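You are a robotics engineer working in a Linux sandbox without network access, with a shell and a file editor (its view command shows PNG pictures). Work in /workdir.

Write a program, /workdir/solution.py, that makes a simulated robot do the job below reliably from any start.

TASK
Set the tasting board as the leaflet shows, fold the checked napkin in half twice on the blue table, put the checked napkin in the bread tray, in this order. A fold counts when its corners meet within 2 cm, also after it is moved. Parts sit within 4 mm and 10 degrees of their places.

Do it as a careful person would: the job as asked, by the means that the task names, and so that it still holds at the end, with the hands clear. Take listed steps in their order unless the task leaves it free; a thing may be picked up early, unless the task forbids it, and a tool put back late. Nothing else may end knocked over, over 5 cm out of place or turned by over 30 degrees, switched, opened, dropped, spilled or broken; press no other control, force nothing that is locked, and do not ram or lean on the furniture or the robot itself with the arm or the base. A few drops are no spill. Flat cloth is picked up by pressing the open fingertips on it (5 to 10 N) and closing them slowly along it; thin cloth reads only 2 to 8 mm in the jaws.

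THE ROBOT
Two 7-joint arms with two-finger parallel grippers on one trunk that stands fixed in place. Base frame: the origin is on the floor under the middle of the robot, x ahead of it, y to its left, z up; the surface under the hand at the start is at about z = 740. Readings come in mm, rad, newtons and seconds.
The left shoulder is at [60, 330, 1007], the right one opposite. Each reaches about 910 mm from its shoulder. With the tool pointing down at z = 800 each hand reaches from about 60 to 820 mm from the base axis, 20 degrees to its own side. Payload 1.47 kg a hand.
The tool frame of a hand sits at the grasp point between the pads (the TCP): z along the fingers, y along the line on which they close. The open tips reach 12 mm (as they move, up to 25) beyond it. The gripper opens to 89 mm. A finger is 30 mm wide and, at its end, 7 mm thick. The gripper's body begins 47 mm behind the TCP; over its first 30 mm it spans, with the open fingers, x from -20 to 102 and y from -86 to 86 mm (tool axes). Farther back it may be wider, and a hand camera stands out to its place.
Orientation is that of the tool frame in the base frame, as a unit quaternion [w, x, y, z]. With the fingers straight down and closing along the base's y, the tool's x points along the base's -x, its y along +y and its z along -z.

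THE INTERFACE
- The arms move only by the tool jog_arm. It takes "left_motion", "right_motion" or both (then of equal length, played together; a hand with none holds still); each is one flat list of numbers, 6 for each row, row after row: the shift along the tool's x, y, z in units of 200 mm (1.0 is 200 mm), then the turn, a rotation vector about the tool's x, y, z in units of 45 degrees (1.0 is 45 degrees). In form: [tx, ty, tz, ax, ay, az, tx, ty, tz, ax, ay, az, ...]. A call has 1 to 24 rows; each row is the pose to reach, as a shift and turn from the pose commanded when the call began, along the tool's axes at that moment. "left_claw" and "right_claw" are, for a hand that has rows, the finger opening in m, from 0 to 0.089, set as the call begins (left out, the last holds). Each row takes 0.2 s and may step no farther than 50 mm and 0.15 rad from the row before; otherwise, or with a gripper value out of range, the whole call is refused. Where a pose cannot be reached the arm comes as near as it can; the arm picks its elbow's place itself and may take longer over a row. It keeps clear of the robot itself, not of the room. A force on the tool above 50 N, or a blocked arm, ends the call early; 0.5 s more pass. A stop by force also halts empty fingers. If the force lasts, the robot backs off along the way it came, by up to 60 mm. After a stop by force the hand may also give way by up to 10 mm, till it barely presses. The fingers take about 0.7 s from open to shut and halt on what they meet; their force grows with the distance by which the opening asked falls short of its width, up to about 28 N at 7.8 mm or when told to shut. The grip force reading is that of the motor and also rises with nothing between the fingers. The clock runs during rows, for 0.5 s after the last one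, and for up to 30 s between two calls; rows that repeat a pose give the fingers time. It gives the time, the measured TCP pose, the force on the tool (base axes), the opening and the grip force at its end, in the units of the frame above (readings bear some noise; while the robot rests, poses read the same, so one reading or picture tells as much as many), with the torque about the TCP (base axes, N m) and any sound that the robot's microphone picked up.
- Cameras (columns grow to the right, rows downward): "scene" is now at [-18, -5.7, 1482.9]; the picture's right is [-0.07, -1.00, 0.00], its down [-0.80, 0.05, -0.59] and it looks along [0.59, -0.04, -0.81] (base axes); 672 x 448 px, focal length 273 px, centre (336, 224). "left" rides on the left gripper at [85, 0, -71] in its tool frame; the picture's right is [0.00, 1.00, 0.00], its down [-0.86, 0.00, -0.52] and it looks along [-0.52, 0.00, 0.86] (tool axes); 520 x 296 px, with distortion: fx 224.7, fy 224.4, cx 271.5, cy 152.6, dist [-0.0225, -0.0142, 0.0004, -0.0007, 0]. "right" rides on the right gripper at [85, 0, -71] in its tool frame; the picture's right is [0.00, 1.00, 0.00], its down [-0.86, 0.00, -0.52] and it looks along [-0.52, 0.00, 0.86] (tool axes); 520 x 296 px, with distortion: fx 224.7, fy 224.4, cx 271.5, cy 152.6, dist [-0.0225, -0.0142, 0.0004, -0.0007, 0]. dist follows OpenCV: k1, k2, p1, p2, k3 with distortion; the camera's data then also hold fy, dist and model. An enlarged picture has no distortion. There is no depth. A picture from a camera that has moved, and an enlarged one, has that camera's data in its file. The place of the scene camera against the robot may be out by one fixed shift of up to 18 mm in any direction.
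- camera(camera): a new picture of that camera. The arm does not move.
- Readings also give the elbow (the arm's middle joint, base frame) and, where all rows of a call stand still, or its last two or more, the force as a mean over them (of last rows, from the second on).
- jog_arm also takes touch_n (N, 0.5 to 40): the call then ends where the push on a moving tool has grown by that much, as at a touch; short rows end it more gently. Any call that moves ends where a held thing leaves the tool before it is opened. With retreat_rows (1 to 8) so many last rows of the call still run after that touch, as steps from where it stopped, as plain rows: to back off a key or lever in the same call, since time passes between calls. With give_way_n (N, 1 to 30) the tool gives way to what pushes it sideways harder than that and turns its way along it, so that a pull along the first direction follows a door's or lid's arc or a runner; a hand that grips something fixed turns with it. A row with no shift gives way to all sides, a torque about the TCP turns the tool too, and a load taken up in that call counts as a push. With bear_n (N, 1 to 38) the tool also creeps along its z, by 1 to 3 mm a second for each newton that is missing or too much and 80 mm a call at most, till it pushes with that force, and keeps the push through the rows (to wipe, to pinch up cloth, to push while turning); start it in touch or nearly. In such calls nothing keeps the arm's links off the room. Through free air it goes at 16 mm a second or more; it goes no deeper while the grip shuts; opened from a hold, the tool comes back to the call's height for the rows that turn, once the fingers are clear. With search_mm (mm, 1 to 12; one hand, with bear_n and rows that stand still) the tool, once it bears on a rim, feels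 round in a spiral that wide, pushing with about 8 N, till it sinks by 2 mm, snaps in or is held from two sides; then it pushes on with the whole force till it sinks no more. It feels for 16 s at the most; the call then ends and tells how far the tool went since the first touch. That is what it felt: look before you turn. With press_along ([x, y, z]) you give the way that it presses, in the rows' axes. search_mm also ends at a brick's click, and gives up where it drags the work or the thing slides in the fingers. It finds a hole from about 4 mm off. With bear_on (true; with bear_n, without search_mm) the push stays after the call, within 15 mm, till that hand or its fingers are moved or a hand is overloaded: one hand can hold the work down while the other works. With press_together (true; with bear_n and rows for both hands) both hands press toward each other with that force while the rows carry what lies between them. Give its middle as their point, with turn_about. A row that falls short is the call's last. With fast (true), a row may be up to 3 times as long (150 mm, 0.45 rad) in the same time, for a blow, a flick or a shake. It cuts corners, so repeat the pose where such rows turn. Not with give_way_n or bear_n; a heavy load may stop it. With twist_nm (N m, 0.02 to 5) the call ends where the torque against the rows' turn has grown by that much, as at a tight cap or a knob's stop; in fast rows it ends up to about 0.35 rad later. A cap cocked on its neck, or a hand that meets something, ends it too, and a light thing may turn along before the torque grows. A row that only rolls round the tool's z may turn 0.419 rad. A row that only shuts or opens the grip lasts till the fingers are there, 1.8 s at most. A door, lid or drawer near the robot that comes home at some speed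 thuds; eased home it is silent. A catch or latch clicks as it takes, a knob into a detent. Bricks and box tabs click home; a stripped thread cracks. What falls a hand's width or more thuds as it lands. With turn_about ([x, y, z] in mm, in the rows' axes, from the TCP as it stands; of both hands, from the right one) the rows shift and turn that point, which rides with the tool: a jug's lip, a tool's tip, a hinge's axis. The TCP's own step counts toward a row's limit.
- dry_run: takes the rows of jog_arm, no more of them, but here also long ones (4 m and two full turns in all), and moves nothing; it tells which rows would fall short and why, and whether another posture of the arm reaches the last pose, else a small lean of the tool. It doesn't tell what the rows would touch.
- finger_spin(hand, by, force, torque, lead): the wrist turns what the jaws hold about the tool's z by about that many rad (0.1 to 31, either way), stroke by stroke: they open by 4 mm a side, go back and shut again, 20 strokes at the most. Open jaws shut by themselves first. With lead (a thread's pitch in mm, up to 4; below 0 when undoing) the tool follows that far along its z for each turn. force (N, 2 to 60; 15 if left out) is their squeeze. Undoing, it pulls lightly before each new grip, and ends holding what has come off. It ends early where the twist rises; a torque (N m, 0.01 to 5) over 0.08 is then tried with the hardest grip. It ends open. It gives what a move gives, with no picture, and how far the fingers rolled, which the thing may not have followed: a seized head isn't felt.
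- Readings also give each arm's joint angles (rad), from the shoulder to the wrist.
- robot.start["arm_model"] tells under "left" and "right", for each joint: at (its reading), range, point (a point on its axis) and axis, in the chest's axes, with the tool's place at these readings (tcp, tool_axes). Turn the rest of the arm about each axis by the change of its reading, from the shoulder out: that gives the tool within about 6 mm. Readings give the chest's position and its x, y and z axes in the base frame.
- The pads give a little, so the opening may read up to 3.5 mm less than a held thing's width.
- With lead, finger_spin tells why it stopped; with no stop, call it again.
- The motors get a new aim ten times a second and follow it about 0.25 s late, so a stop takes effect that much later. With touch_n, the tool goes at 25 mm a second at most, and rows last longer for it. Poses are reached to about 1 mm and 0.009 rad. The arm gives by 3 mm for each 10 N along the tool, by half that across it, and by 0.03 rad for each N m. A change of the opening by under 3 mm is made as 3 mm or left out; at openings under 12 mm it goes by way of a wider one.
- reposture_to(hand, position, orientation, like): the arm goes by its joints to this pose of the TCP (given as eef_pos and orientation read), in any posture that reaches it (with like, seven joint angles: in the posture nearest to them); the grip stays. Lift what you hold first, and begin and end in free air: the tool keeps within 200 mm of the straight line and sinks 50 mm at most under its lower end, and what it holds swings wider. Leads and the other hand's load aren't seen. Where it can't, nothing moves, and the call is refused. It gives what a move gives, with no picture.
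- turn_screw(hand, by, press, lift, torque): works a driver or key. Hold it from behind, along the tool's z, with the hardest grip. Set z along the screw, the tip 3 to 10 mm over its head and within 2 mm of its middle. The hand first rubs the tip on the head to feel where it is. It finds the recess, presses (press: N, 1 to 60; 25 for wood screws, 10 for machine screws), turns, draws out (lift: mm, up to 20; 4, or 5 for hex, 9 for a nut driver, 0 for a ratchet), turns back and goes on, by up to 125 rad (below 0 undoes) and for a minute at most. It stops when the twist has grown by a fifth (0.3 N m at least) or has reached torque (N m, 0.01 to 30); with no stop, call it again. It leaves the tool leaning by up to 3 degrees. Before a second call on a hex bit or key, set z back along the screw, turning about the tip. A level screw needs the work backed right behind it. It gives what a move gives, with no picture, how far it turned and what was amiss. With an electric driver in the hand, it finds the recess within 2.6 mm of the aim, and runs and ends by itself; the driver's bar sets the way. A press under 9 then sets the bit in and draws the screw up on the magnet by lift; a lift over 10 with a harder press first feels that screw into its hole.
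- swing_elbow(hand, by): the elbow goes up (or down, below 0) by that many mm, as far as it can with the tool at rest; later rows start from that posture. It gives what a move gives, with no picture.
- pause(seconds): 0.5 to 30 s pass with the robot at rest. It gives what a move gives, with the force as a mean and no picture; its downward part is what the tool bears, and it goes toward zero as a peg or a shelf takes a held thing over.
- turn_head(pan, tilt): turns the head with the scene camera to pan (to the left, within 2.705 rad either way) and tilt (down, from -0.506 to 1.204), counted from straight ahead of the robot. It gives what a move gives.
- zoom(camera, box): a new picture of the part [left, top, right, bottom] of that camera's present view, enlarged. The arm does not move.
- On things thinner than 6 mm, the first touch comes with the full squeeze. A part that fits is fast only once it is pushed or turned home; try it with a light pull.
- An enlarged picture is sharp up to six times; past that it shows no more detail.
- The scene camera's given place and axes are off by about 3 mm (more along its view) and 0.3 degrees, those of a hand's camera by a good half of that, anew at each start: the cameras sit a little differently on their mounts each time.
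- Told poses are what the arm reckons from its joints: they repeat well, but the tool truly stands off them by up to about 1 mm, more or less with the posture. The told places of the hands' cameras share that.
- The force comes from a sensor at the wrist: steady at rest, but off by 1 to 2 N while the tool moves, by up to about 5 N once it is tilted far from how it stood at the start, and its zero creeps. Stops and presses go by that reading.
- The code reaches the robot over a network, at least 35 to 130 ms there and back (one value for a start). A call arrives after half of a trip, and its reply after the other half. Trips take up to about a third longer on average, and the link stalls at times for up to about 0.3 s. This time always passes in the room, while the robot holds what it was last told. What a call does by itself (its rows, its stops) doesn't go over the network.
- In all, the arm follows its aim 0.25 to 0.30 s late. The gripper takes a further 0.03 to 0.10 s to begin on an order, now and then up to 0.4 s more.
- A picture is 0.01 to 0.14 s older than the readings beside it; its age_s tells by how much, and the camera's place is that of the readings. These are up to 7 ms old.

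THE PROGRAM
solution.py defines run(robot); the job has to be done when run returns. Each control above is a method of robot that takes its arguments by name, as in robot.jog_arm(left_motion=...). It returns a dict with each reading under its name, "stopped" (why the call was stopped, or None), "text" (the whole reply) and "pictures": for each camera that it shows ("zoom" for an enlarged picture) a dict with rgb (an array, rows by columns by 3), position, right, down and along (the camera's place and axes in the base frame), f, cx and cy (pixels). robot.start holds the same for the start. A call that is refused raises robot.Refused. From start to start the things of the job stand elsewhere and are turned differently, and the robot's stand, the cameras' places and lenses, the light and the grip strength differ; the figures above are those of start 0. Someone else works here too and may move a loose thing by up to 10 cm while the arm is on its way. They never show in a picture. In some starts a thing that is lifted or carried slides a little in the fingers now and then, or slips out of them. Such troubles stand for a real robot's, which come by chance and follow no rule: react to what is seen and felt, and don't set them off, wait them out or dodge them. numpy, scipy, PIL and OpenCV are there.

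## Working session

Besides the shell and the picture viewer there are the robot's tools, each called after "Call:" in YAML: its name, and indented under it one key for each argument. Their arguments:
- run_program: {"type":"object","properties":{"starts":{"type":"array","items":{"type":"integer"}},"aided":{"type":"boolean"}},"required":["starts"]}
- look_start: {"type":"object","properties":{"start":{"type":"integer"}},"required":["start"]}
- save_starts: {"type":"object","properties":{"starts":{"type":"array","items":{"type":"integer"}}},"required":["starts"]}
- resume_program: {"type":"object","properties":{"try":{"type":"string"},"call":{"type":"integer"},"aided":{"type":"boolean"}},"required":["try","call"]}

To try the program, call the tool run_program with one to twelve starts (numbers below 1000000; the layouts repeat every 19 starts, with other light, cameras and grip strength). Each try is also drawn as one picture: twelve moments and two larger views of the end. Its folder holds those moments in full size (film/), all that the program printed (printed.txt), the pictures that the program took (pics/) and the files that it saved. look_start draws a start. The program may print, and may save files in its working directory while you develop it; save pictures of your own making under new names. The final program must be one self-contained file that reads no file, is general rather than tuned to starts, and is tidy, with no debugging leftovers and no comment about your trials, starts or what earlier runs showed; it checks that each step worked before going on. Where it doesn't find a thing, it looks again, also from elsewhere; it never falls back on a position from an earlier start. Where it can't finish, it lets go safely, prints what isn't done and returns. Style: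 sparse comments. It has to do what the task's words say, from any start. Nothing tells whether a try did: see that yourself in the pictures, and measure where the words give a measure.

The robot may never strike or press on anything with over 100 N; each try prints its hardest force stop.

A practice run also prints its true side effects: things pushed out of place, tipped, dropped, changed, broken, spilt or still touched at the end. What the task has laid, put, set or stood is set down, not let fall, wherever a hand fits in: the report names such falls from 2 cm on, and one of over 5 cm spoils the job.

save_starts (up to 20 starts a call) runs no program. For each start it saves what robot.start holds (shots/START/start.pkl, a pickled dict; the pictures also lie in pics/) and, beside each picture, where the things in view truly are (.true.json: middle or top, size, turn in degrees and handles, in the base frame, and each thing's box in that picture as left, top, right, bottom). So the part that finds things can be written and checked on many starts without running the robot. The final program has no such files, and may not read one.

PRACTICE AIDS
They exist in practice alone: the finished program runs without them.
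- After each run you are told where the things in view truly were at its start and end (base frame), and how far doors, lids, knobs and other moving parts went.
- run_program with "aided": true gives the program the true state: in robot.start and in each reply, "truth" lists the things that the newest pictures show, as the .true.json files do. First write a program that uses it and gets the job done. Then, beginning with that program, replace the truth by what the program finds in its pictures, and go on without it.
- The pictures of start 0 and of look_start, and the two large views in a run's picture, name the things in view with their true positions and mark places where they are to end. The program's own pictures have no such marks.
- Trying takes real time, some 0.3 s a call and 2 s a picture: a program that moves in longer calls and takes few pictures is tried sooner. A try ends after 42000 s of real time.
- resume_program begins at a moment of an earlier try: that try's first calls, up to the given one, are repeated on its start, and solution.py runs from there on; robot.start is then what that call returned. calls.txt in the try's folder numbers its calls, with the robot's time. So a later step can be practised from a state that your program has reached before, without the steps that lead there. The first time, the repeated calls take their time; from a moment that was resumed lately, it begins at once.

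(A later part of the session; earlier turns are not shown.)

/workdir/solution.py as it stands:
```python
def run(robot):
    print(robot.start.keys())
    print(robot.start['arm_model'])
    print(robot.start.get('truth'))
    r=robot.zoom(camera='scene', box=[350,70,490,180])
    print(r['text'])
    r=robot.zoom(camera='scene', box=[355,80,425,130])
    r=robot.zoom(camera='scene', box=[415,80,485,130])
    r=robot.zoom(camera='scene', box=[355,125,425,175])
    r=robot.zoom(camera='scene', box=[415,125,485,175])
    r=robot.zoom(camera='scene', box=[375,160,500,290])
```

View /workdir/runs/002_start0/pics/001_zoom.png

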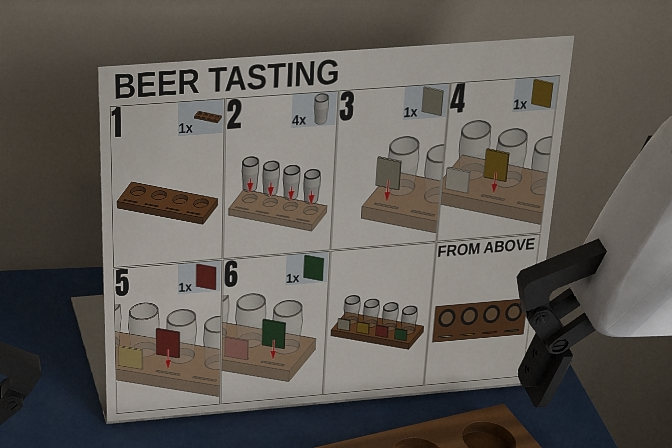

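View /workdir/runs/002_start0/pics/006_zoom.png

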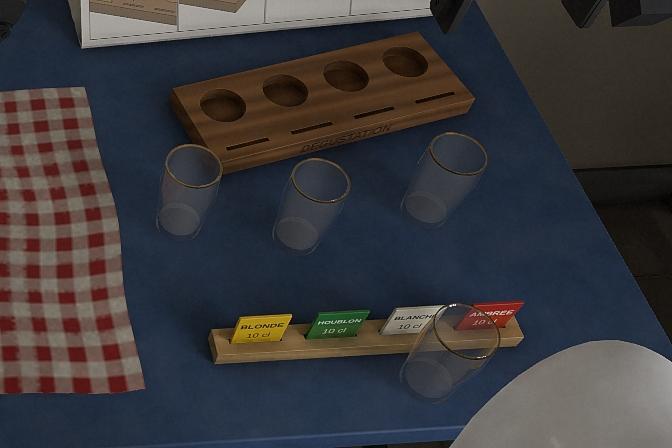

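View /workdir/runs/002_start0/film.png

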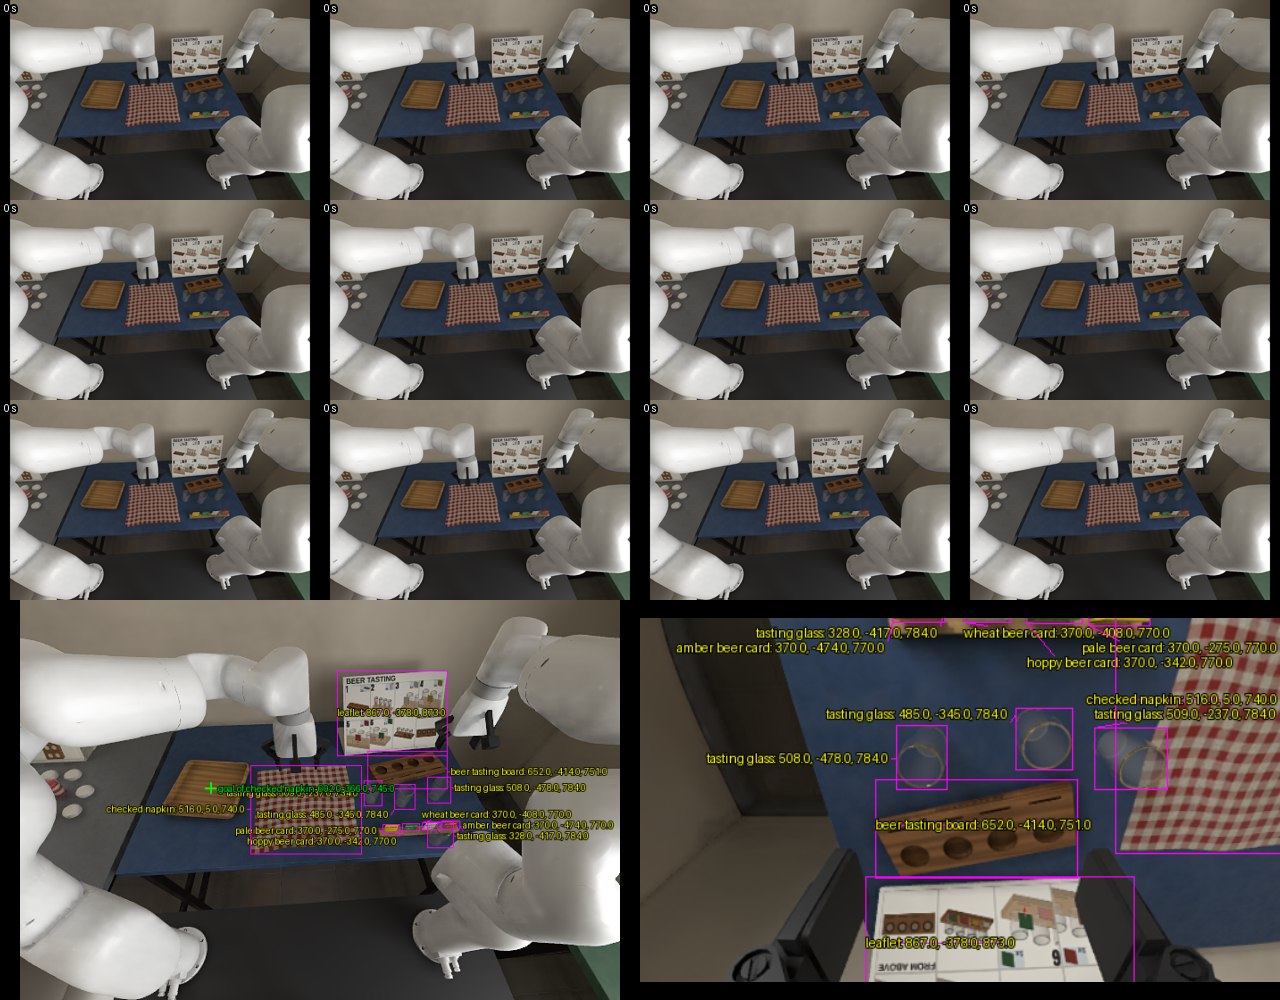

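```bash
cd /workdir; cat > dev_sum.py <<'E'
import json, pickle, numpy as np
from PIL import Image
for s in range(19):
    t=json.load(open(f'shots/{s}/pics/000_scene.true.json'))
    st=pickle.load(open(f'shots/{s}/start.pkl','rb'))
    print('---',s, st['left_eef_pos'], st['right_eef_pos'], st['head pan, tilt'], st['chest position'], st['pictures']['scene']['position'], st['pictures']['scene']['f'])
    for th in sorted(t['things'],key=lambda a:a['name']):
        print('   ',th['name'], th.get('centre',th.get('top')), th.get('size'), th.get('yaw'), th.get('corners',''))
for k in range(0,19,6):
    im=Image.new('RGB',(672*2,448*3))
    for i in range(6):
        if k+i<19: im.paste(Image.open(f'shots/{k+i}/pics/000_scene.png'),(672*(i%2),448*(i//2)))
    im.save(f'pics/ov{k}.png')
E
python3 dev_sum.py
```

```text
--- 0 [463.0, 13.2, 996.3] [473.2, -421.1, 1032.0] [-0.066, 0.935] [0.1, 0.1, 1007.0] [ -18.    -5.7 1482.9] 273.0
    amber beer card [370.0, -474.0, 770.0] [44.0, 3.0, 50.0] -90.0 
    beer tasting board [652.0, -414.0, 751.0] [296.0, 108.0, 22.0] -76.0 
    blue table [645.0, -30.0, 740.0] [1220.0, 700.0] -90.0 
    bread tray [602.0, 366.0, 745.0] [243.0, 243.0] -98.0 
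    checked napkin [516.0, 5.0, 740.0] None None [[325.0, 186.0, 741.0], [338.0, -176.0, 741.0], [698.0, -170.0, 741.0], [685.0, 193.0, 741.0]]
    hoppy beer card [370.0, -342.0, 770.0] [44.0, 3.0, 50.0] -90.0 
    leaflet [867.0, -378.0, 873.0] [420.0, 193.0, 265.0] -86.0 
    pale beer card [370.0, -275.0, 770.0] [44.0, 3.0, 50.0] -90.0 
    tasting glass [509.0, -237.0, 784.0] [53.0, 53.0, 88.0] 14.0 
    tasting glass [485.0, -345.0, 784.0] [53.0, 53.0, 88.0] -122.0 
    tasting glass [328.0, -417.0, 784.0] [53.0, 53.0, 88.0] -3.0 
    tasting glass [508.0, -478.0, 784.0] [53.0, 53.0, 88.0] 24.0 
    wheat beer card [370.0, -408.0, 770.0] [44.0, 3.0, 50.0] -90.0 
--- 1 [447.9, 115.2, 1019.9] [461.9, -333.9, 1018.7] [0.08, 1.045] [0.1, 0.1, 1007.1] [ -26.4    6.1 1474.1] 269.5
    amber beer card [270.0, -374.0, 770.0] [44.0, 3.0, 50.0] -90.0 
    beer tasting board [581.0, -243.0, 751.0] [296.0, 108.0, 22.0] -89.0 
    blue table [545.0, 70.0, 740.0] [1220.0, 700.0] -90.0 
    bread tray [434.0, 472.0, 745.0] [243.0, 243.0] -92.0 
    bread tray [434.0, 472.0, 755.0] [255.0, 255.0, 30.0] -92.0 
    checked napkin [396.0, 107.0, 740.0] None None [[207.0, -63.0, 741.0], [567.0, -79.0, 741.0], [576.0, 284.0, 741.0], [216.0, 299.0, 741.0]]
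    hoppy beer card [270.0, -242.0, 770.0] [44.0, 3.0, 50.0] -90.0 
    leaflet [784.0, -199.0, 873.0] [420.0, 193.0, 265.0] -92.0 
    pale beer card [270.0, -176.0, 770.0] [44.0, 3.0, 50.0] -90.0 
    tasting glass [434.0, -136.0, 784.0] [53.0, 53.0, 88.0] -58.0 
    tasting glass [343.0, -161.0, 784.0] [53.0, 53.0, 88.0] 49.0 
    tasting glass [436.0, -263.0, 784.0] [53.0, 53.0, 88.0] 97.0 
    tasting glass [471.0, -399.0, 784.0] [53.0, 53.0, 88.0] -46.0 
    wheat beer card [270.0, -308.0, 770.0] [44.0, 3.0, 50.0] -90.0 
--- 2 [390.5, -32.8, 1051.7] [387.1, -513.4, 1090.2] [-0.106, 0.956] [0.0, -0.1, 1006.9] [ -19.7   -8.8 1481.2] 298.6
    amber beer card [370.0, -524.0, 770.0] [44.0, 3.0, 50.0] -90.0 
    beer tasting board [658.0, -468.0, 751.0] [296.0, 108.0, 22.0] -83.0 
    blue table [645.0, -80.0, 740.0] [1220.0, 700.0] -90.0 
    bread tray [636.0, 301.0, 745.0] [243.0, 243.0] -116.0 
    checked napkin [557.0, -44.0, 740.0] None None [[369.0, -215.0, 741.0], [729.0, -229.0, 741.0], [735.0, 134.0, 742.0], [376.0, 147.0, 741.0]]
    hoppy beer card [370.0, -392.0, 770.0] [44.0, 3.0, 50.0] -90.0 
    pale beer card [370.0, -326.0, 770.0] [44.0, 3.0, 50.0] -90.0 
    tasting glass [503.0, -350.0, 784.0] [53.0, 53.0, 88.0] -160.0 
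    tasting glass [437.0, -478.0, 784.0] [53.0, 53.0, 88.0] 7.0 
    tasting glass [297.0, -544.0, 784.0] [53.0, 53.0, 88.0] 68.0 
    tasting glass [490.0, -584.0, 784.0] [53.0, 53.0, 88.0] -143.0 
    wheat beer card [370.0, -458.0, 770.0] [44.0, 3.0, 50.0] -90.0 
--- 3 [462.4, 28.5, 998.3] [438.5, -466.7, 986.2] [-0.038, 1.018] [0.2, 0.1, 1007.1] [ -24.1   -3.  1476.3] 264.3
    amber beer card [320.0, -474.0, 770.0] [44.0, 3.0, 50.0] -90.0 
    beer tasting board [560.0, -363.0, 751.0] [296.0, 108.0, 22.0] 84.0 
    blue table [595.0, -30.0, 740.0] [1220.0, 700.0] -90.0 
    bread tray [434.0, 385.0, 745.0] [243.0, 243.0] -77.0 
    bread tray [434.0, 385.0, 755.0] [255.0, 255.0, 30.0] -77.0 
    checked napkin [515.0, -3.0, 740.0] None None [[330.0, 184.0, 741.0], [331.0, -179.0, 741.0], [691.0, -184.0, 741.0], [690.0, 179.0, 741.0]]
    hoppy beer card [320.0, -342.0, 770.0] [44.0, 3.0, 50.0] -90.0 
    leaflet [802.0, -252.0, 873.0] [420.0, 193.0, 265.0] -92.0 
    pale beer card [320.0, -276.0, 770.0] [44.0, 3.0, 50.0] -90.0 
    tasting glass [421.0, -231.0, 784.0] [53.0, 53.0, 88.0] -117.0 
    tasting glass [411.0, -433.0, 784.0] [53.0, 53.0, 88.0] 49.0 
    tasting glass [495.0, -581.0, 784.0] [53.0, 53.0, 88.0] -148.0 
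    tasting glass [243.0, -188.0, 784.0] [53.0, 53.0, 88.0] 128.0 
    wheat beer card [320.0, -408.0, 770.0] [44.0, 3.0, 50.0] -90.0 
--- 4 [461.5, 39.6, 996.5] [463.6, -442.4, 1015.5] [0.024, 0.981] [-0.0, 0.0, 1007.1] [ -21.2    2.  1479.2] 300.5
    amber beer card [320.0, -424.0, 770.0] [44.0, 3.0, 50.0] -90.0 
    beer tasting board [598.0, -326.0, 751.0] [296.0, 108.0, 22.0] -107.0 
    blue table [595.0, 20.0, 740.0] [1220.0, 700.0] -90.0 
    bread tray [501.0, 438.0, 745.0] [243.0, 243.0] -75.0 
    checked napkin [475.0, 45.0, 740.0] None None [[291.0, 234.0, 741.0], [290.0, -129.0, 741.0], [650.0, -138.0, 741.0], [651.0, 226.0, 741.0]]
    hoppy beer card [320.0, -292.0, 770.0] [44.0, 3.0, 50.0] -90.0 
    leaflet [839.0, -322.0, 873.0] [420.0, 193.0, 265.0] -91.0 
    pale beer card [320.0, -226.0, 770.0] [44.0, 3.0, 50.0] -90.0 
    tasting glass [364.0, -201.0, 784.0] [53.0, 53.0, 88.0] -99.0 
    tasting glass [454.0, -187.0, 784.0] [53.0, 53.0, 88.0] -111.0 
    tasting glass [405.0, -360.0, 784.0] [53.0, 53.0, 88.0] 149.0 
    tasting glass [523.0, -531.0, 784.0] [53.0, 53.0, 88.0] 93.0 
    wheat beer card [320.0, -358.0, 770.0] [44.0, 3.0, 50.0] -90.0 
--- 5 [389.8, 38.3, 1090.2] [425.3, -478.5, 1081.1] [-0.049, 0.915] [-0.2, -0.1, 1006.9] [ -16.5   -4.2 1484.6] 266.3
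    amber beer card [370.0, -474.0, 770.0] [44.0, 3.0, 50.0] -90.0 
    beer tasting board [687.0, -382.0, 751.0] [296.0, 108.0, 22.0] -92.0 
    blue table [645.0, -30.0, 740.0] [1220.0, 700.0] -90.0 
    bread tray [602.0, 342.0, 745.0] [243.0, 243.0] -102.0 
    checked napkin [525.0, -5.0, 740.0] None None [[341.0, 184.0, 741.0], [339.0, -179.0, 741.0], [700.0, -188.0, 741.0], [701.0, 176.0, 741.0]]
    hoppy beer card [370.0, -342.0, 770.0] [44.0, 3.0, 50.0] -90.0 
    pale beer card [370.0, -276.0, 770.0] [44.0, 3.0, 50.0] -90.0 
    tasting glass [538.0, -322.0, 784.0] [53.0, 53.0, 88.0] -2.0 
    tasting glass [393.0, -593.0, 784.0] [53.0, 53.0, 88.0] -136.0 
    tasting glass [430.0, -224.0, 784.0] [53.0, 53.0, 88.0] 31.0 
    tasting glass [450.0, -400.0, 784.0] [53.0, 53.0, 88.0] -139.0 
    wheat beer card [370.0, -408.0, 770.0] [44.0, 3.0, 50.0] -90.0 
--- 6 [462.0, -21.0, 993.0] [356.9, -522.5, 1091.4] [-0.105, 1.007] [-0.1, 0.0, 1007.0] [ -23.6   -8.3 1477.1] 346.5
    amber beer card [320.0, -524.0, 770.0] [44.0, 3.0, 50.0] -90.0 
    beer tasting board [534.0, -564.0, 751.0] [296.0, 108.0, 22.0] -7.0 
    blue table [595.0, -80.0, 740.0] [1220.0, 700.0] -90.0 
    bread tray [493.0, 343.0, 745.0] [243.0, 243.0] -83.0 
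    bread tray [493.0, 343.0, 755.0] [255.0, 255.0, 30.0] -83.0 
    checked napkin [438.0, -51.0, 740.0] None None [[256.0, 139.0, 741.0], [251.0, -223.0, 741.0], [611.0, -235.0, 741.0], [616.0, 128.0, 741.0]]
    hoppy beer card [320.0, -392.0, 770.0] [44.0, 3.0, 50.0] -90.0 
    pale beer card [320.0, -326.0, 770.0] [44.0, 3.0, 50.0] -90.0 
    tasting glass [562.0, -429.0, 784.0] [53.0, 53.0, 88.0] 4.0 
    tasting glass [243.0, -266.0, 784.0] [53.0, 53.0, 88.0] -96.0 
    tasting glass [271.0, -533.0, 784.0] [53.0, 53.0, 88.0] 89.0 
    tasting glass [387.0, -284.0, 784.0] [53.0, 53.0, 88.0] -137.0 
    wheat beer card [320.0, -458.0, 770.0] [44.0, 3.0, 50.0] -90.0 
--- 7 [371.5, 123.1, 1071.2] [398.1, -286.9, 1076.1] [0.113, 0.984] [0.0, 0.1, 1007.0] [ -21.9    9.2 1478.9] 331.3
    amber beer card [370.0, -374.0, 770.0] [44.0, 3.0, 50.0] -90.0 
    beer tasting board [686.0, -250.0, 751.0] [296.0, 108.0, 22.0] -87.0 
    blue table [645.0, 70.0, 740.0] [1220.0, 700.0] -90.0 
    bread tray [496.0, 450.0, 745.0] [243.0, 243.0] -105.0 
    checked napkin [555.0, 101.0, 740.0] None None [[361.0, 279.0, 741.0], [380.0, -83.0, 741.0], [740.0, -71.0, 741.0], [720.0, 292.0, 741.0]]
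    hoppy beer card [370.0, -242.0, 770.0] [44.0, 3.0, 50.0] -90.0 
    pale beer card [370.0, -175.0, 770.0] [44.0, 3.0, 50.0] -90.0 
    tasting glass [541.0, -137.0, 784.0] [53.0, 53.0, 88.0] 119.0 
    tasting glass [467.0, -220.0, 784.0] [53.0, 53.0, 88.0] 8.0 
    tasting glass [556.0, -398.0, 784.0] [53.0, 53.0, 88.0] 128.0 
    tasting glass [412.0, -475.0, 784.0] [53.0, 53.0, 88.0] 50.0 
    wheat beer card [370.0, -308.0, 770.0] [44.0, 3.0, 50.0] -90.0 
--- 8 [462.7, 6.0, 1082.3] [429.3, -317.9, 1022.1] [0.038, 1.014] [0.0, 0.0, 1007.0] [ -23.8    3.1 1476.5] 339.6
    amber beer card [320.0, -424.0, 770.0] [44.0, 3.0, 50.0] -90.0 
    beer tasting board [628.0, -309.0, 751.0] [296.0, 108.0, 22.0] -86.0 
    blue table [595.0, 20.0, 740.0] [1220.0, 700.0] -90.0 
    bread tray [574.0, 402.0, 745.0] [243.0, 243.0] -87.0 
    checked napkin [497.0, 40.0, 740.0] None None [[306.0, -128.0, 741.0], [666.0, -148.0, 741.0], [679.0, 215.0, 741.0], [319.0, 234.0, 741.0]]
    hoppy beer card [320.0, -292.0, 770.0] [44.0, 3.0, 50.0] -90.0 
    leaflet [809.0, -275.0, 873.0] [420.0, 193.0, 265.0] -91.0 
    pale beer card [320.0, -226.0, 770.0] [44.0, 3.0, 50.0] -90.0 
    tasting glass [380.0, -339.0, 784.0] [53.0, 53.0, 88.0] -169.0 
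    tasting glass [457.0, -457.0, 784.0] [53.0, 53.0, 88.0] -77.0 
    tasting glass [507.0, -342.0, 784.0] [53.0, 53.0, 88.0] -175.0 
    tasting glass [262.0, -256.0, 784.0] [53.0, 53.0, 88.0] 85.0 
    wheat beer card [320.0, -358.0, 770.0] [44.0, 3.0, 50.0] -90.0 
--- 9 [459.6, 53.5, 991.2] [480.5, -317.7, 1042.7] [0.127, 1.065] [-0.0, 0.0, 1006.9] [ -28.3    9.4 1472.7] 312.0
    amber beer card [270.0, -374.0, 770.0] [44.0, 3.0, 50.0] -90.0 
    beer tasting board [585.0, -340.0, 751.0] [296.0, 108.0, 22.0] 85.0 
    blue table [545.0, 70.0, 740.0] [1220.0, 700.0] -90.0 
    bread tray [476.0, 452.0, 745.0] [243.0, 243.0] -82.0 
    checked napkin [441.0, 81.0, 740.0] None None [[233.0, -65.0, 741.0], [588.0, -124.0, 741.0], [641.0, 235.0, 741.0], [286.0, 294.0, 741.0]]
    hoppy beer card [270.0, -242.0, 770.0] [44.0, 3.0, 50.0] -90.0 
    leaflet [770.0, -222.0, 873.0] [420.0, 193.0, 265.0] -89.0 
    pale beer card [270.0, -176.0, 770.0] [44.0, 3.0, 50.0] -90.0 
    tasting glass [462.0, -175.0, 784.0] [53.0, 53.0, 88.0] 168.0 
    tasting glass [337.0, -490.0, 784.0] [53.0, 53.0, 88.0] -4.0 
    tasting glass [335.0, -360.0, 784.0] [53.0, 53.0, 88.0] 42.0 
    tasting glass [440.0, -444.0, 784.0] [53.0, 53.0, 88.0] 89.0 
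    wheat beer card [270.0, -308.0, 770.0] [44.0, 3.0, 50.0] -90.0 
--- 10 [378.7, 98.8, 1067.2] [383.7, -259.1, 1090.2] [0.073, 0.976] [-0.1, -0.0, 1007.1] [ -21.     5.9 1479.6] 275.1
    amber beer card [370.0, -374.0, 770.0] [44.0, 3.0, 50.0] -90.0 
    beer tasting board [666.0, -297.0, 751.0] [296.0, 108.0, 22.0] -101.0 
    blue table [645.0, 70.0, 740.0] [1220.0, 700.0] -90.0 
    bread tray [477.0, 481.0, 745.0] [243.0, 243.0] -110.0 
    checked napkin [547.0, 102.0, 740.0] None None [[360.0, -70.0, 741.0], [719.0, -83.0, 741.0], [725.0, 281.0, 741.0], [366.0, 293.0, 741.0]]
    hoppy beer card [370.0, -242.0, 770.0] [44.0, 3.0, 50.0] -90.0 
    pale beer card [370.0, -175.0, 770.0] [44.0, 3.0, 50.0] -90.0 
    tasting glass [515.0, -176.0, 784.0] [53.0, 53.0, 88.0] 23.0 
    tasting glass [321.0, -152.0, 784.0] [53.0, 53.0, 88.0] -11.0 
    tasting glass [496.0, -290.0, 784.0] [53.0, 53.0, 88.0] -99.0 
    tasting glass [429.0, -403.0, 784.0] [53.0, 53.0, 88.0] 141.0 
    wheat beer card [370.0, -308.0, 770.0] [44.0, 3.0, 50.0] -90.0 
--- 11 [462.7, -0.1, 1045.8] [430.9, -474.3, 1041.0] [-0.101, 0.988] [-0.1, -0.0, 1007.1] [ -22.1   -8.1 1478.6] 259.6
    amber beer card [320.0, -524.0, 770.0] [44.0, 3.0, 50.0] -90.0 
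    beer tasting board [638.0, -420.0, 751.0] [296.0, 108.0, 22.0] -88.0 
    blue table [595.0, -80.0, 740.0] [1220.0, 700.0] -90.0 
    bread tray [525.0, 330.0, 745.0] [243.0, 243.0] -78.0 
    bread tray [525.0, 330.0, 755.0] [255.0, 255.0, 30.0] -78.0 
    checked napkin [496.0, -57.0, 740.0] None None [[314.0, 133.0, 741.0], [309.0, -230.0, 741.0], [669.0, -241.0, 741.0], [673.0, 122.0, 741.0]]
    hoppy beer card [320.0, -392.0, 770.0] [44.0, 3.0, 50.0] -90.0 
    pale beer card [320.0, -326.0, 770.0] [44.0, 3.0, 50.0] -90.0 
    tasting glass [423.0, -342.0, 784.0] [53.0, 53.0, 88.0] 39.0 
    tasting glass [270.0, -293.0, 784.0] [53.0, 53.0, 88.0] 65.0 
    tasting glass [250.0, -419.0, 784.0] [53.0, 53.0, 88.0] -108.0 
    tasting glass [407.0, -505.0, 784.0] [53.0, 53.0, 88.0] 98.0 
    wheat beer card [320.0, -458.0, 770.0] [44.0, 3.0, 50.0] -90.0 
--- 12 [389.2, 46.1, 1091.3] [391.2, -246.8, 1086.6] [0.096, 1.007] [0.1, -0.0, 1007.0] [ -23.5    7.5 1477.1] 326.9
    amber beer card [320.0, -374.0, 770.0] [44.0, 3.0, 50.0] -90.0 
    beer tasting board [602.0, -334.0, 751.0] [296.0, 108.0, 22.0] 88.0 
    blue table [595.0, 70.0, 740.0] [1220.0, 700.0] -90.0 
    bread tray [488.0, 428.0, 745.0] [243.0, 243.0] -92.0 
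    checked napkin [449.0, 94.0, 740.0] None None [[266.0, 283.0, 741.0], [263.0, -79.0, 741.0], [623.0, -89.0, 741.0], [626.0, 274.0, 741.0]]
    hoppy beer card [320.0, -242.0, 770.0] [44.0, 3.0, 50.0] -90.0 
    pale beer card [320.0, -176.0, 770.0] [44.0, 3.0, 50.0] -90.0 
    tasting glass [427.0, -155.0, 784.0] [53.0, 53.0, 88.0] 2.0 
    tasting glass [471.0, -327.0, 784.0] [53.0, 53.0, 88.0] 115.0 
    tasting glass [422.0, -235.0, 784.0] [53.0, 53.0, 88.0] -71.0 
    tasting glass [437.0, -491.0, 784.0] [53.0, 53.0, 88.0] 147.0 
    wheat beer card [320.0, -308.0, 770.0] [44.0, 3.0, 50.0] -90.0 
--- 13 [459.0, 63.4, 1017.1] [387.0, -253.7, 1052.1] [0.141, 0.977] [0.2, 0.2, 1007.1] [ -21.6   11.5 1479.5] 267.3
    amber beer card [420.0, -374.0, 770.0] [44.0, 3.0, 50.0] -90.0 
    beer tasting board [720.0, -357.0, 751.0] [296.0, 108.0, 22.0] 90.0 
    blue table [695.0, 70.0, 740.0] [1220.0, 700.0] -90.0 
    bread tray [612.0, 435.0, 745.0] [243.0, 243.0] -103.0 
    checked napkin [585.0, 50.0, 740.0] None None [[402.0, 240.0, 741.0], [399.0, -123.0, 741.0], [759.0, -133.0, 741.0], [762.0, 230.0, 741.0]]
    hoppy beer card [420.0, -242.0, 770.0] [44.0, 3.0, 50.0] -90.0 
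    pale beer card [420.0, -175.0, 770.0] [44.0, 3.0, 50.0] -90.0 
    tasting glass [601.0, -241.0, 784.0] [53.0, 53.0, 88.0] 94.0 
    tasting glass [556.0, -419.0, 784.0] [53.0, 53.0, 88.0] 150.0 
    tasting glass [369.0, -139.0, 784.0] [53.0, 53.0, 88.0] 109.0 
    tasting glass [541.0, -335.0, 784.0] [53.0, 53.0, 88.0] 166.0 
    wheat beer card [420.0, -308.0, 770.0] [44.0, 3.0, 50.0] -90.0 
--- 14 [432.7, 163.9, 1050.8] [415.4, -205.0, 1038.6] [0.162, 0.983] [0.1, 0.0, 1007.1] [ -22.4   13.  1479. ] 286.5
    amber beer card [370.0, -324.0, 770.0] [44.0, 3.0, 50.0] -90.0 
    beer tasting board [657.0, -221.0, 751.0] [296.0, 108.0, 22.0] -80.0 
    blue table [645.0, 120.0, 740.0] [1220.0, 700.0] -90.0 
    bread tray [541.0, 522.0, 745.0] [243.0, 243.0] -97.0 
    checked napkin [507.0, 146.0, 740.0] None None [[312.0, 323.0, 741.0], [333.0, -39.0, 741.0], [693.0, -25.0, 741.0], [671.0, 338.0, 741.0]]
    hoppy beer card [370.0, -192.0, 770.0] [44.0, 3.0, 50.0] -90.0 
    pale beer card [370.0, -125.0, 770.0] [44.0, 3.0, 50.0] -90.0 
    tasting glass [494.0, -111.0, 784.0] [53.0, 53.0, 88.0] 54.0 
    tasting glass [312.0, -174.0, 784.0] [53.0, 53.0, 88.0] -94.0 
    tasting glass [333.0, -453.0, 784.0] [53.0, 53.0, 88.0] 179.0 
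    tasting glass [489.0, -415.0, 784.0] [53.0, 53.0, 88.0] -59.0 
    wheat beer card [370.0, -258.0, 770.0] [44.0, 3.0, 50.0] -90.0 
--- 15 [438.2, 147.0, 1012.7] [385.6, -256.4, 1091.9] [0.096, 0.974] [0.1, -0.1, 1006.9] [ -21.     7.7 1479.8] 333.2
    amber beer card [370.0, -374.0, 770.0] [44.0, 3.0, 50.0] -90.0 
    beer tasting board [661.0, -245.0, 751.0] [296.0, 108.0, 22.0] -96.0 
    blue table [645.0, 70.0, 740.0] [1220.0, 700.0] -90.0 
    bread tray [574.0, 426.0, 745.0] [243.0, 243.0] -84.0 
    bread tray [574.0, 426.0, 755.0] [255.0, 255.0, 30.0] -84.0 
    checked napkin [537.0, 73.0, 741.0] None None [[344.0, -92.0, 741.0], [698.0, -112.0, 770.0], [723.0, 243.0, 741.0], [364.0, 270.0, 741.0]]
    hoppy beer card [370.0, -242.0, 770.0] [44.0, 3.0, 50.0] -90.0 
    pale beer card [370.0, -175.0, 770.0] [44.0, 3.0, 50.0] -90.0 
    tasting glass [476.0, -230.0, 784.0] [53.0, 53.0, 88.0] 130.0 
    tasting glass [460.0, -464.0, 784.0] [53.0, 53.0, 88.0] -94.0 
    tasting glass [503.0, -381.0, 784.0] [53.0, 53.0, 88.0] -138.0 
    tasting glass [366.0, -462.0, 784.0] [53.0, 53.0, 88.0] 103.0 
    wheat beer card [370.0, -308.0, 770.0] [44.0, 3.0, 50.0] -90.0 
--- 16 [458.0, 66.4, 1015.3] [379.4, -264.6, 1075.3] [0.017, 0.986] [-0.0, -0.1, 1007.1] [-2.1600e+01  1.4000e+00  1.4787e+03] 277.3
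    amber beer card [370.0, -424.0, 770.0] [44.0, 3.0, 50.0] -90.0 
    beer tasting board [588.0, -335.0, 751.0] [296.0, 108.0, 22.0] -88.0 
    blue table [645.0, 20.0, 740.0] [1220.0, 700.0] -90.0 
    bread tray [602.0, 439.0, 745.0] [243.0, 243.0] -107.0 
    checked napkin [517.0, 52.0, 740.0] None None [[323.0, -113.0, 741.0], [682.0, -139.0, 741.0], [702.0, 224.0, 741.0], [343.0, 249.0, 741.0]]
    hoppy beer card [370.0, -292.0, 770.0] [44.0, 3.0, 50.0] -90.0 
    pale beer card [370.0, -225.0, 770.0] [44.0, 3.0, 50.0] -90.0 
    tasting glass [470.0, -224.0, 784.0] [53.0, 53.0, 88.0] -151.0 
    tasting glass [288.0, -329.0, 784.0] [53.0, 53.0, 88.0] 54.0 
    tasting glass [470.0, -486.0, 784.0] [53.0, 53.0, 88.0] 116.0 
    tasting glass [383.0, -516.0, 784.0] [53.0, 53.0, 88.0] 156.0 
    wheat beer card [370.0, -358.0, 770.0] [44.0, 3.0, 50.0] -90.0 
--- 17 [388.6, 51.2, 1071.7] [361.3, -289.4, 1091.0] [0.016, 0.944] [-0.1, -0.1, 1007.0] [-1.8500e+01  1.3000e+00  1.4821e+03] 284.1
    amber beer card [420.0, -424.0, 770.0] [44.0, 3.0, 50.0] -90.0 
    beer tasting board [696.0, -337.0, 751.0] [296.0, 108.0, 22.0] 71.0 
    blue table [695.0, 20.0, 740.0] [1220.0, 700.0] -90.0 
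    bread tray [591.0, 406.0, 745.0] [243.0, 243.0] -87.0 
    checked napkin [563.0, 62.0, 740.0] None None [[379.0, 250.0, 741.0], [378.0, -112.0, 741.0], [738.0, -120.0, 741.0], [739.0, 243.0, 741.0]]
    hoppy beer card [420.0, -292.0, 770.0] [44.0, 3.0, 50.0] -90.0 
    pale beer card [420.0, -225.0, 770.0] [44.0, 3.0, 50.0] -90.0 
    tasting glass [493.0, -179.0, 784.0] [53.0, 53.0, 88.0] -18.0 
    tasting glass [534.0, -323.0, 784.0] [53.0, 53.0, 88.0] -154.0 
    tasting glass [474.0, -523.0, 784.0] [53.0, 53.0, 88.0] 129.0 
    tasting glass [352.0, -210.0, 784.0] [53.0, 53.0, 88.0] -144.0 
    wheat beer card [420.0, -358.0, 770.0] [44.0, 3.0, 50.0] -90.0 
--- 18 [458.3, 67.5, 989.1] [398.4, -353.6, 1072.9] [0.012, 0.977] [-0.1, 0.0, 1007.0] [-2.0900e+01  1.0000e+00  1.4795e+03] 340.9
    amber beer card [370.0, -424.0, 770.0] [44.0, 3.0, 50.0] -90.0 
    beer tasting board [626.0, -311.0, 751.0] [296.0, 108.0, 22.0] -85.0 
    blue table [645.0, 20.0, 740.0] [1220.0, 700.0] -90.0 
    bread tray [642.0, 448.0, 745.0] [243.0, 243.0] -93.0 
    checked napkin [563.0, 48.0, 741.0] None None [[376.0, 233.0, 741.0], [381.0, -130.0, 741.0], [733.0, -128.0, 760.0], [735.0, 231.0, 741.0]]
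    hoppy beer card [370.0, -292.0, 770.0] [44.0, 3.0, 50.0] -90.0 
    pale beer card [370.0, -226.0, 770.0] [44.0, 3.0, 50.0] -90.0 
    tasting glass [494.0, -225.0, 784.0] [53.0, 53.0, 88.0] 0.0 
    tasting glass [292.0, -270.0, 784.0] [53.0, 53.0, 88.0] 32.0 
    tasting glass [502.0, -345.0, 784.0] [53.0, 53.0, 88.0] 157.0 
    tasting glass [429.0, -526.0, 784.0] [53.0, 53.0, 88.0] 22.0 
    wheat beer card [370.0, -358.0, 770.0] [44.0, 3.0, 50.0] -90.0 
```

View /workdir/pics/ov0.png

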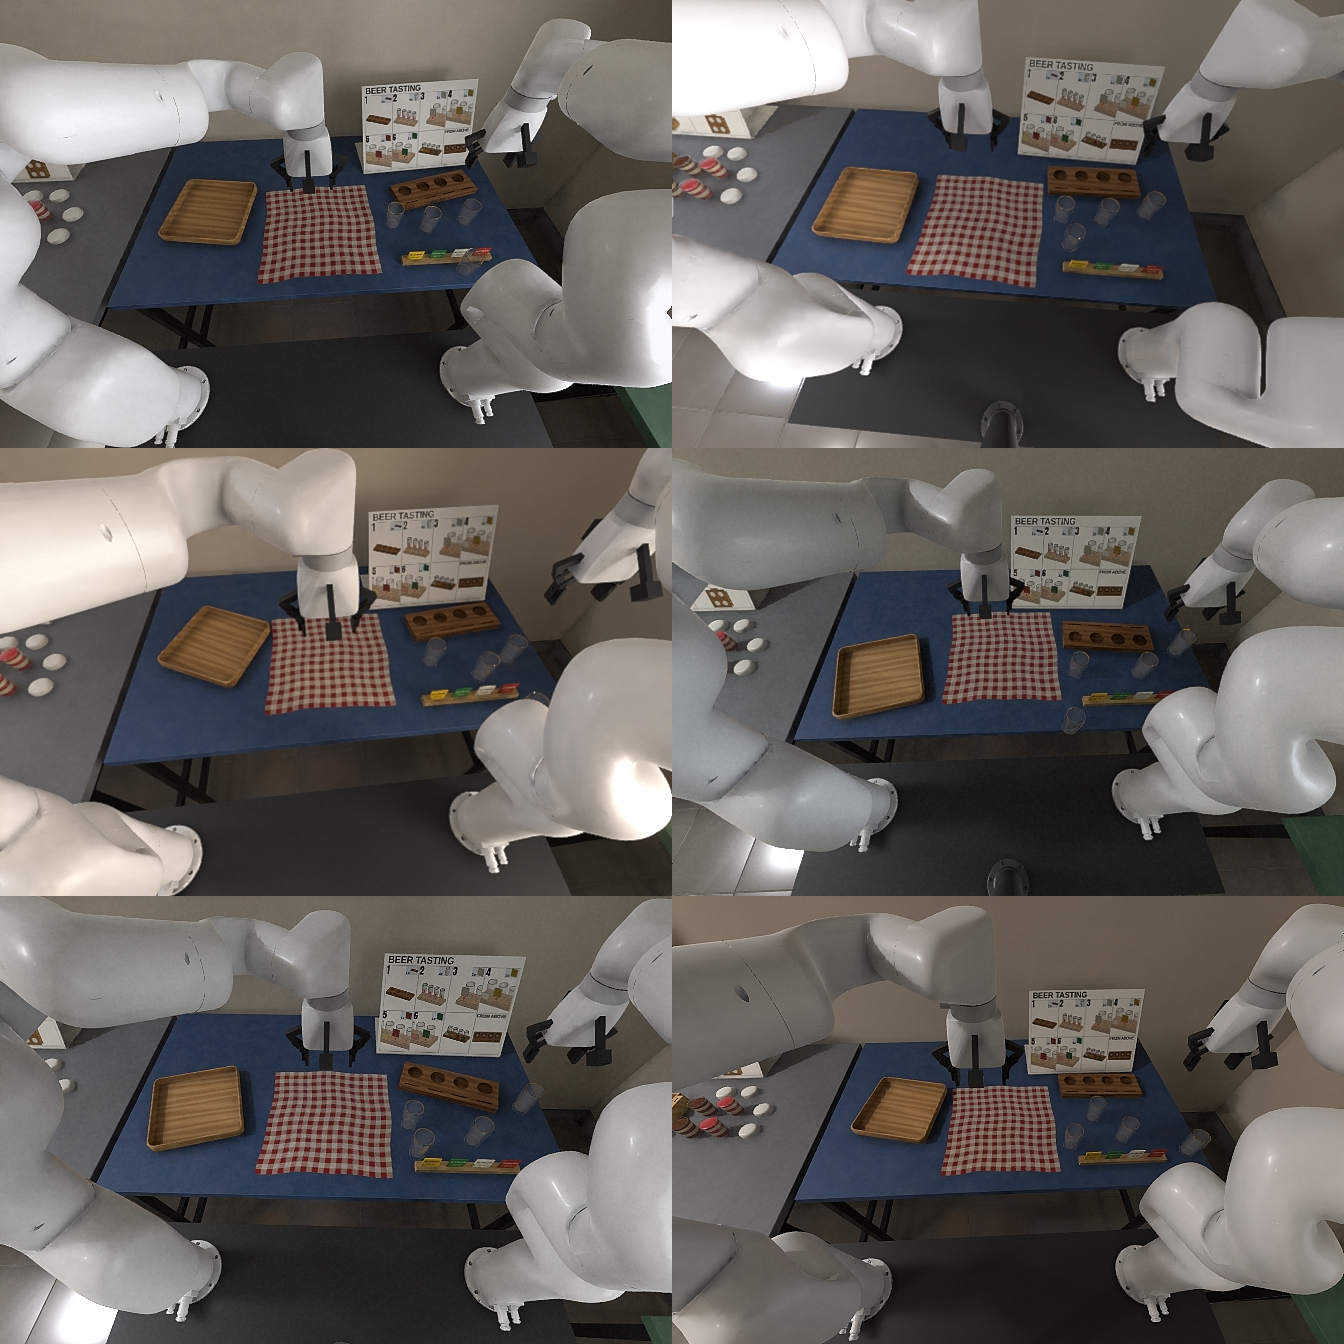

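View /workdir/pics/ov6.png

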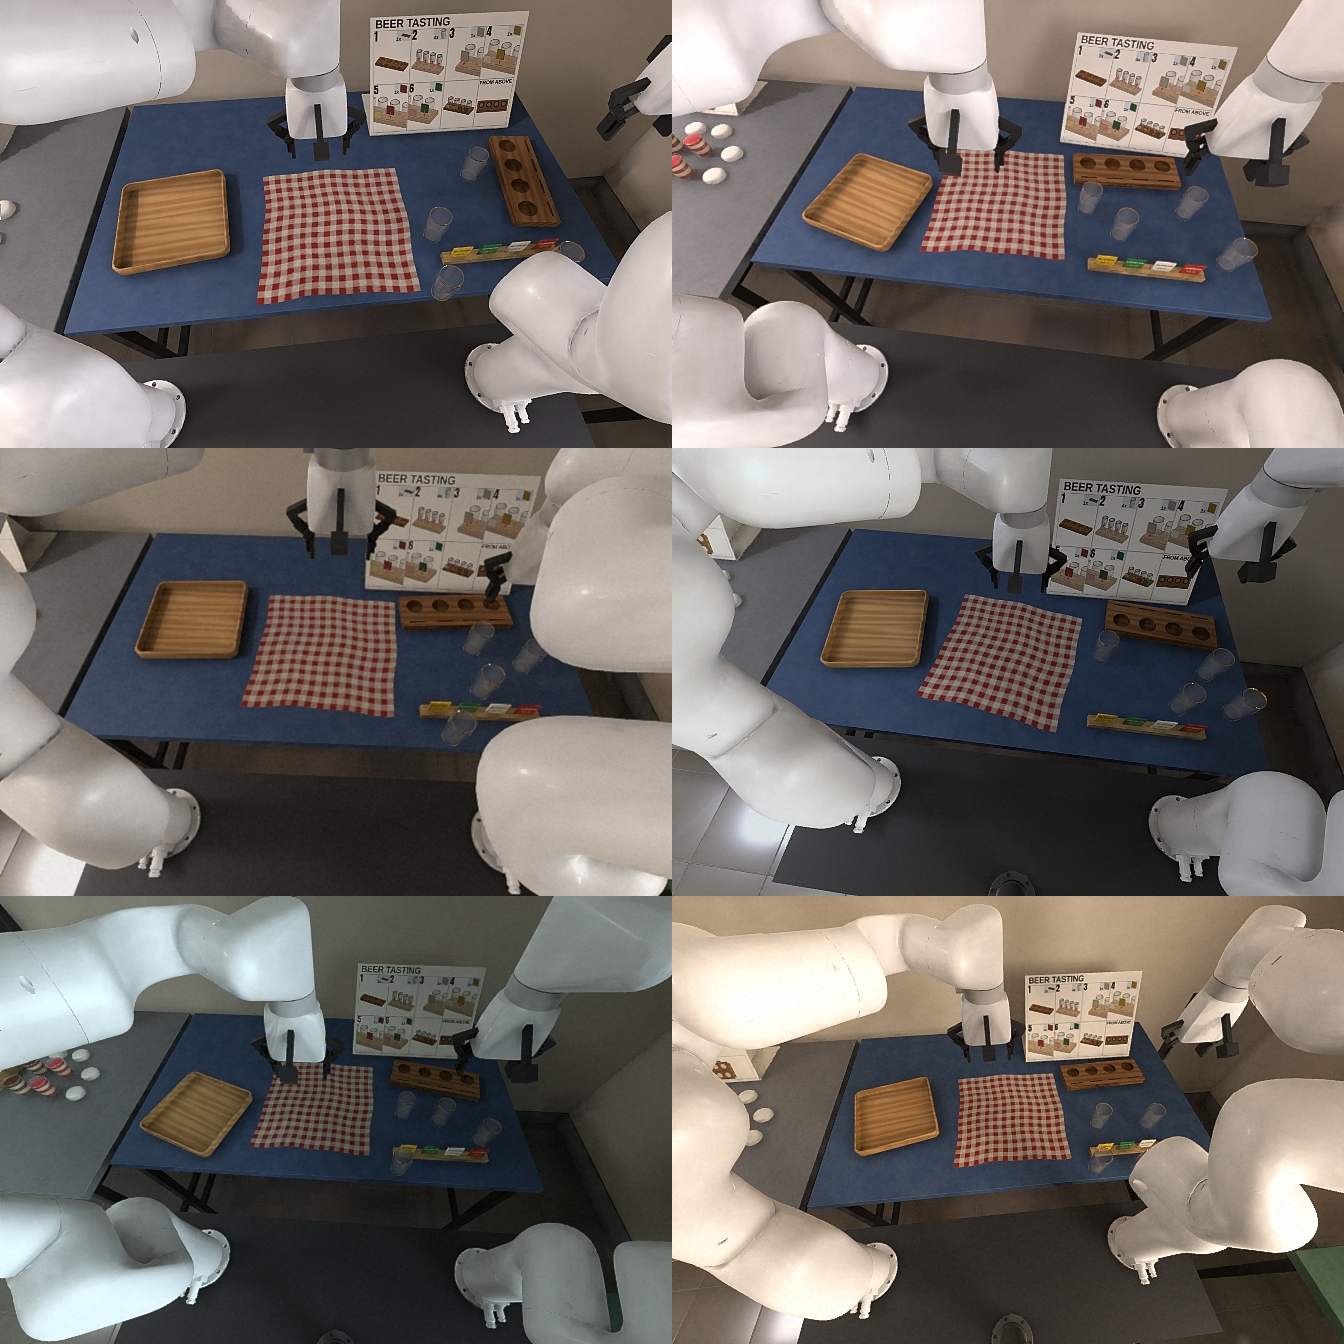

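View /workdir/pics/ov12.png

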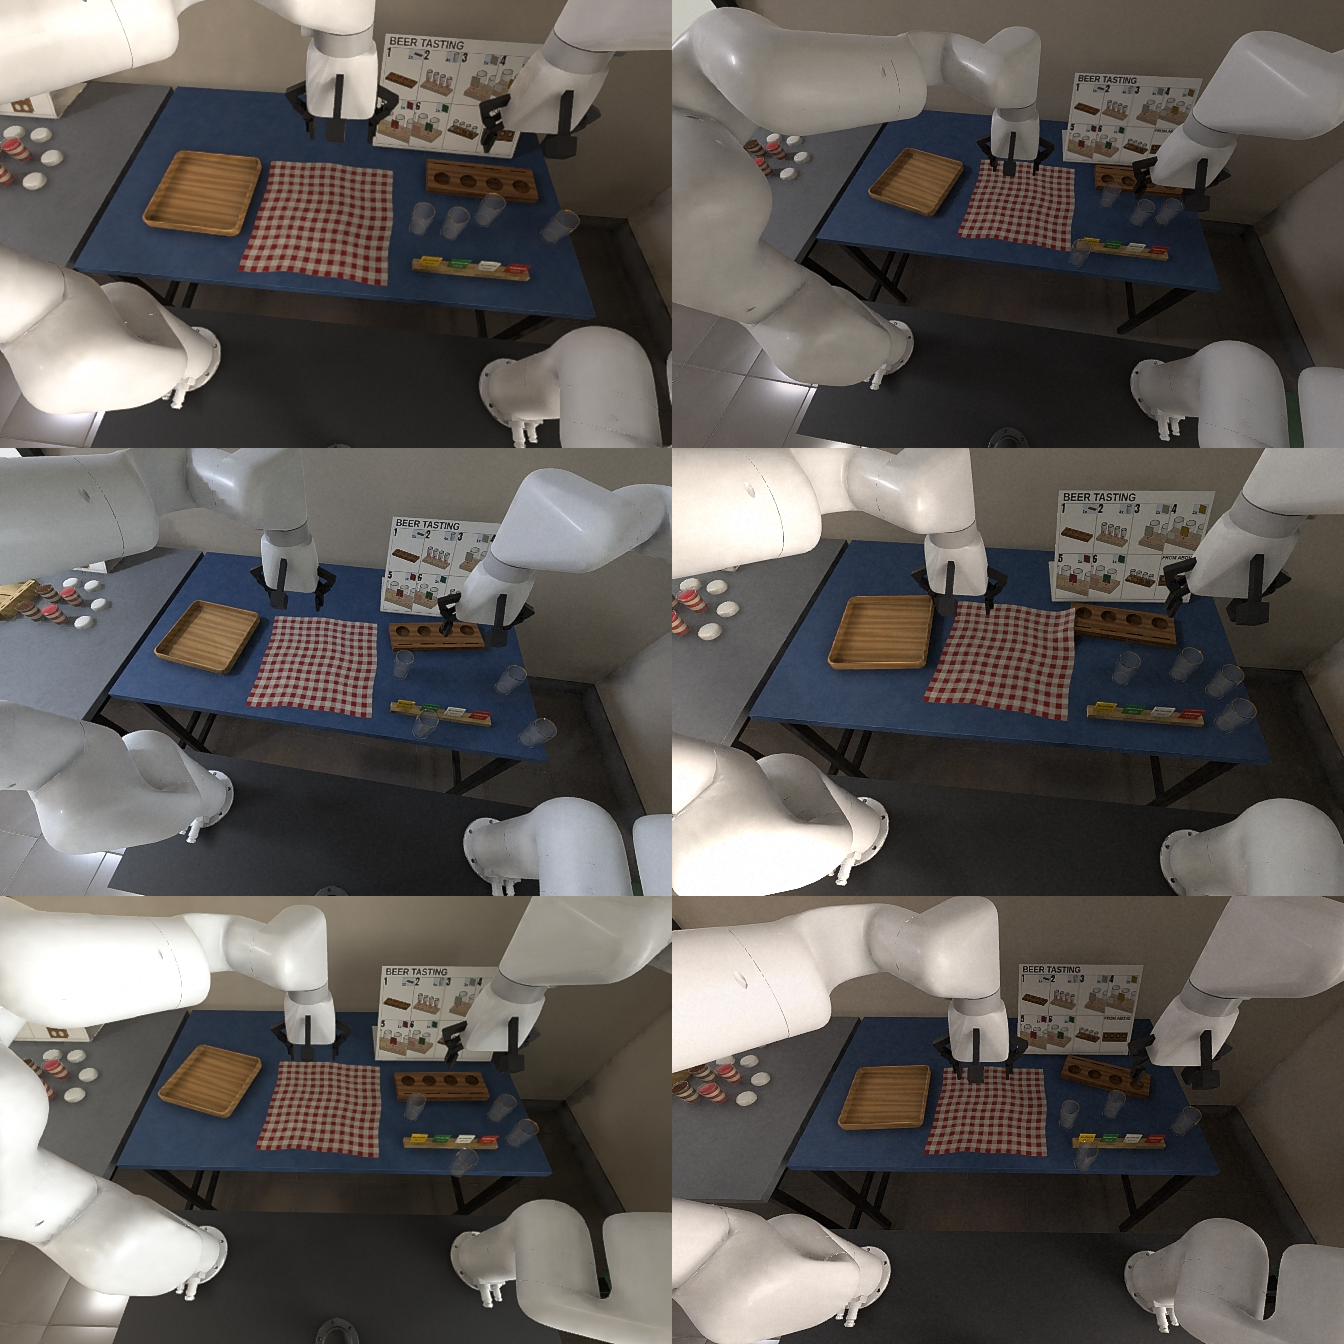

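```bash
mkdir -p /workdir/dev && cd /workdir && mv dev_sum.py dev/ && cat > dev/lib0.py <<'E'
import math
import numpy as np
import cv2
from scipy.spatial.transform import Rotation as Rot

def quat_R(q): return Rot.from_quat([q[1], q[2], q[3], q[0]]).as_matrix()
def rz(a): return Rot.from_rotvec([0,0,a]).as_matrix()
DOWN = np.array([[-1.,0,0],[0,1,0],[0,0,-1]])
def tool(yaw=0., pitch=0., roll=0.):
    return rz(yaw) @ DOWN @ Rot.from_rotvec([0,pitch,0]).as_matrix() @ Rot.from_rotvec([roll,0,0]).as_matrix()

class Bot:
    def __init__(s, robot):
        s.r = robot; s.last = robot.start; s.cmd = {}
        for h in ('left','right'): s.sync(h)
    def pos(s,h): return np.array(s.last[h+'_eef_pos'],float)
    def rot(s,h): return quat_R(s.last[h+'_orientation'])
    def sync(s,h): s.cmd[h] = (s.pos(h), s.rot(h))
    def play(s, paths, claws={}, **kw):
        n = max(len(p) for p in paths.values())
        paths = {h: list(p)+[p[-1]]*(n-len(p)) for h,p in paths.items()}
        for k in range(0,n,24):
            a = dict(kw)
            for h,p in paths.items():
                p0,R0 = s.cmd[h]; rows=[]
                for q,R in p[k:k+24]:
                    rows += list(R0.T@(q-p0)/200)+list(Rot.from_matrix(R0.T@R).as_rotvec()/(math.pi/4))
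                a[h+'_motion']=[float(v) for v in rows]
                if h in claws: a[h+'_claw']=claws[h]/1000
            s.last = s.r.jog_arm(**a)
            for h,p in paths.items():
                s.cmd[h]=p[k:k+24][-1]
                if s.last['stopped']: s.sync(h)
            if s.last['stopped']: break
        return s.last
    def line(s, a, b, step=45., turn=0.14):
        rv = Rot.from_matrix(a[1].T@b[1]).as_rotvec()
        n = max(1,int(math.ceil(max(np.linalg.norm(b[0]-a[0])/step, np.linalg.norm(rv)/turn))))
        return [(a[0]+(b[0]-a[0])*i/n, a[1]@Rot.from_rotvec(rv*i/n).as_matrix()) for i in range(1,n+1)]
    def go(s,h,p,R=None,claw=None,step=45.,**kw):
        R = s.cmd[h][1] if R is None else R
        return s.play({h:s.line(s.cmd[h],(np.array(p,float),R),step)}, {} if claw is None else {h:claw}, **kw)
    def show(s,h,tag=''):
        L=s.last
        print(tag,h,'t',L['clock'],'p',L[h+'_eef_pos'],'err',np.round(s.pos(h)-s.cmd[h][0],1),'rerr',np.round(Rot.from_matrix(s.rot(h)@s.cmd[h][1].T).as_rotvec(),4),'F',L[h+'_wrist_force'],'w',L[h+'_width'],L[h+'_grasp_force'],'q',L[h+'_joint angles'],L['stopped'])
E
cat dev/lib0.py > solution.py; cat >> solution.py <<'E'
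def run(robot):
    b=Bot(robot)
    r=b.go('right',[600,-414,960],tool(0,0.544)); b.show('right'); print(r['text']); print(list(r['pictures']))
    r=robot.camera(camera='right'); print(r['text'])
    r=robot.zoom(camera='right',box=[130,70,410,230]); print(r['text'])
    r=b.go('right',[640,-414,880],tool(0,0.2)); b.show('right')
    r=robot.camera(camera='right')
    r=b.go('right',[400,-375,920],tool(0,0.)); b.show('right')
    r=robot.camera(camera='right')
    r=b.go('right',[400,-375,1000],tool(0,0.)); b.show('right')
    r=b.go('left',[400,200,1000],tool(0,0.)); b.show('left')
    r=robot.dry_run(right_motion=[0,0,0,0,0,2, 0,0,0,0,0,-2,0,0,0,0,0,-3.9]); print(r['text']); print({k:v for k,v in r.items() if k!='text'})
E
```

```text
(no output)
```

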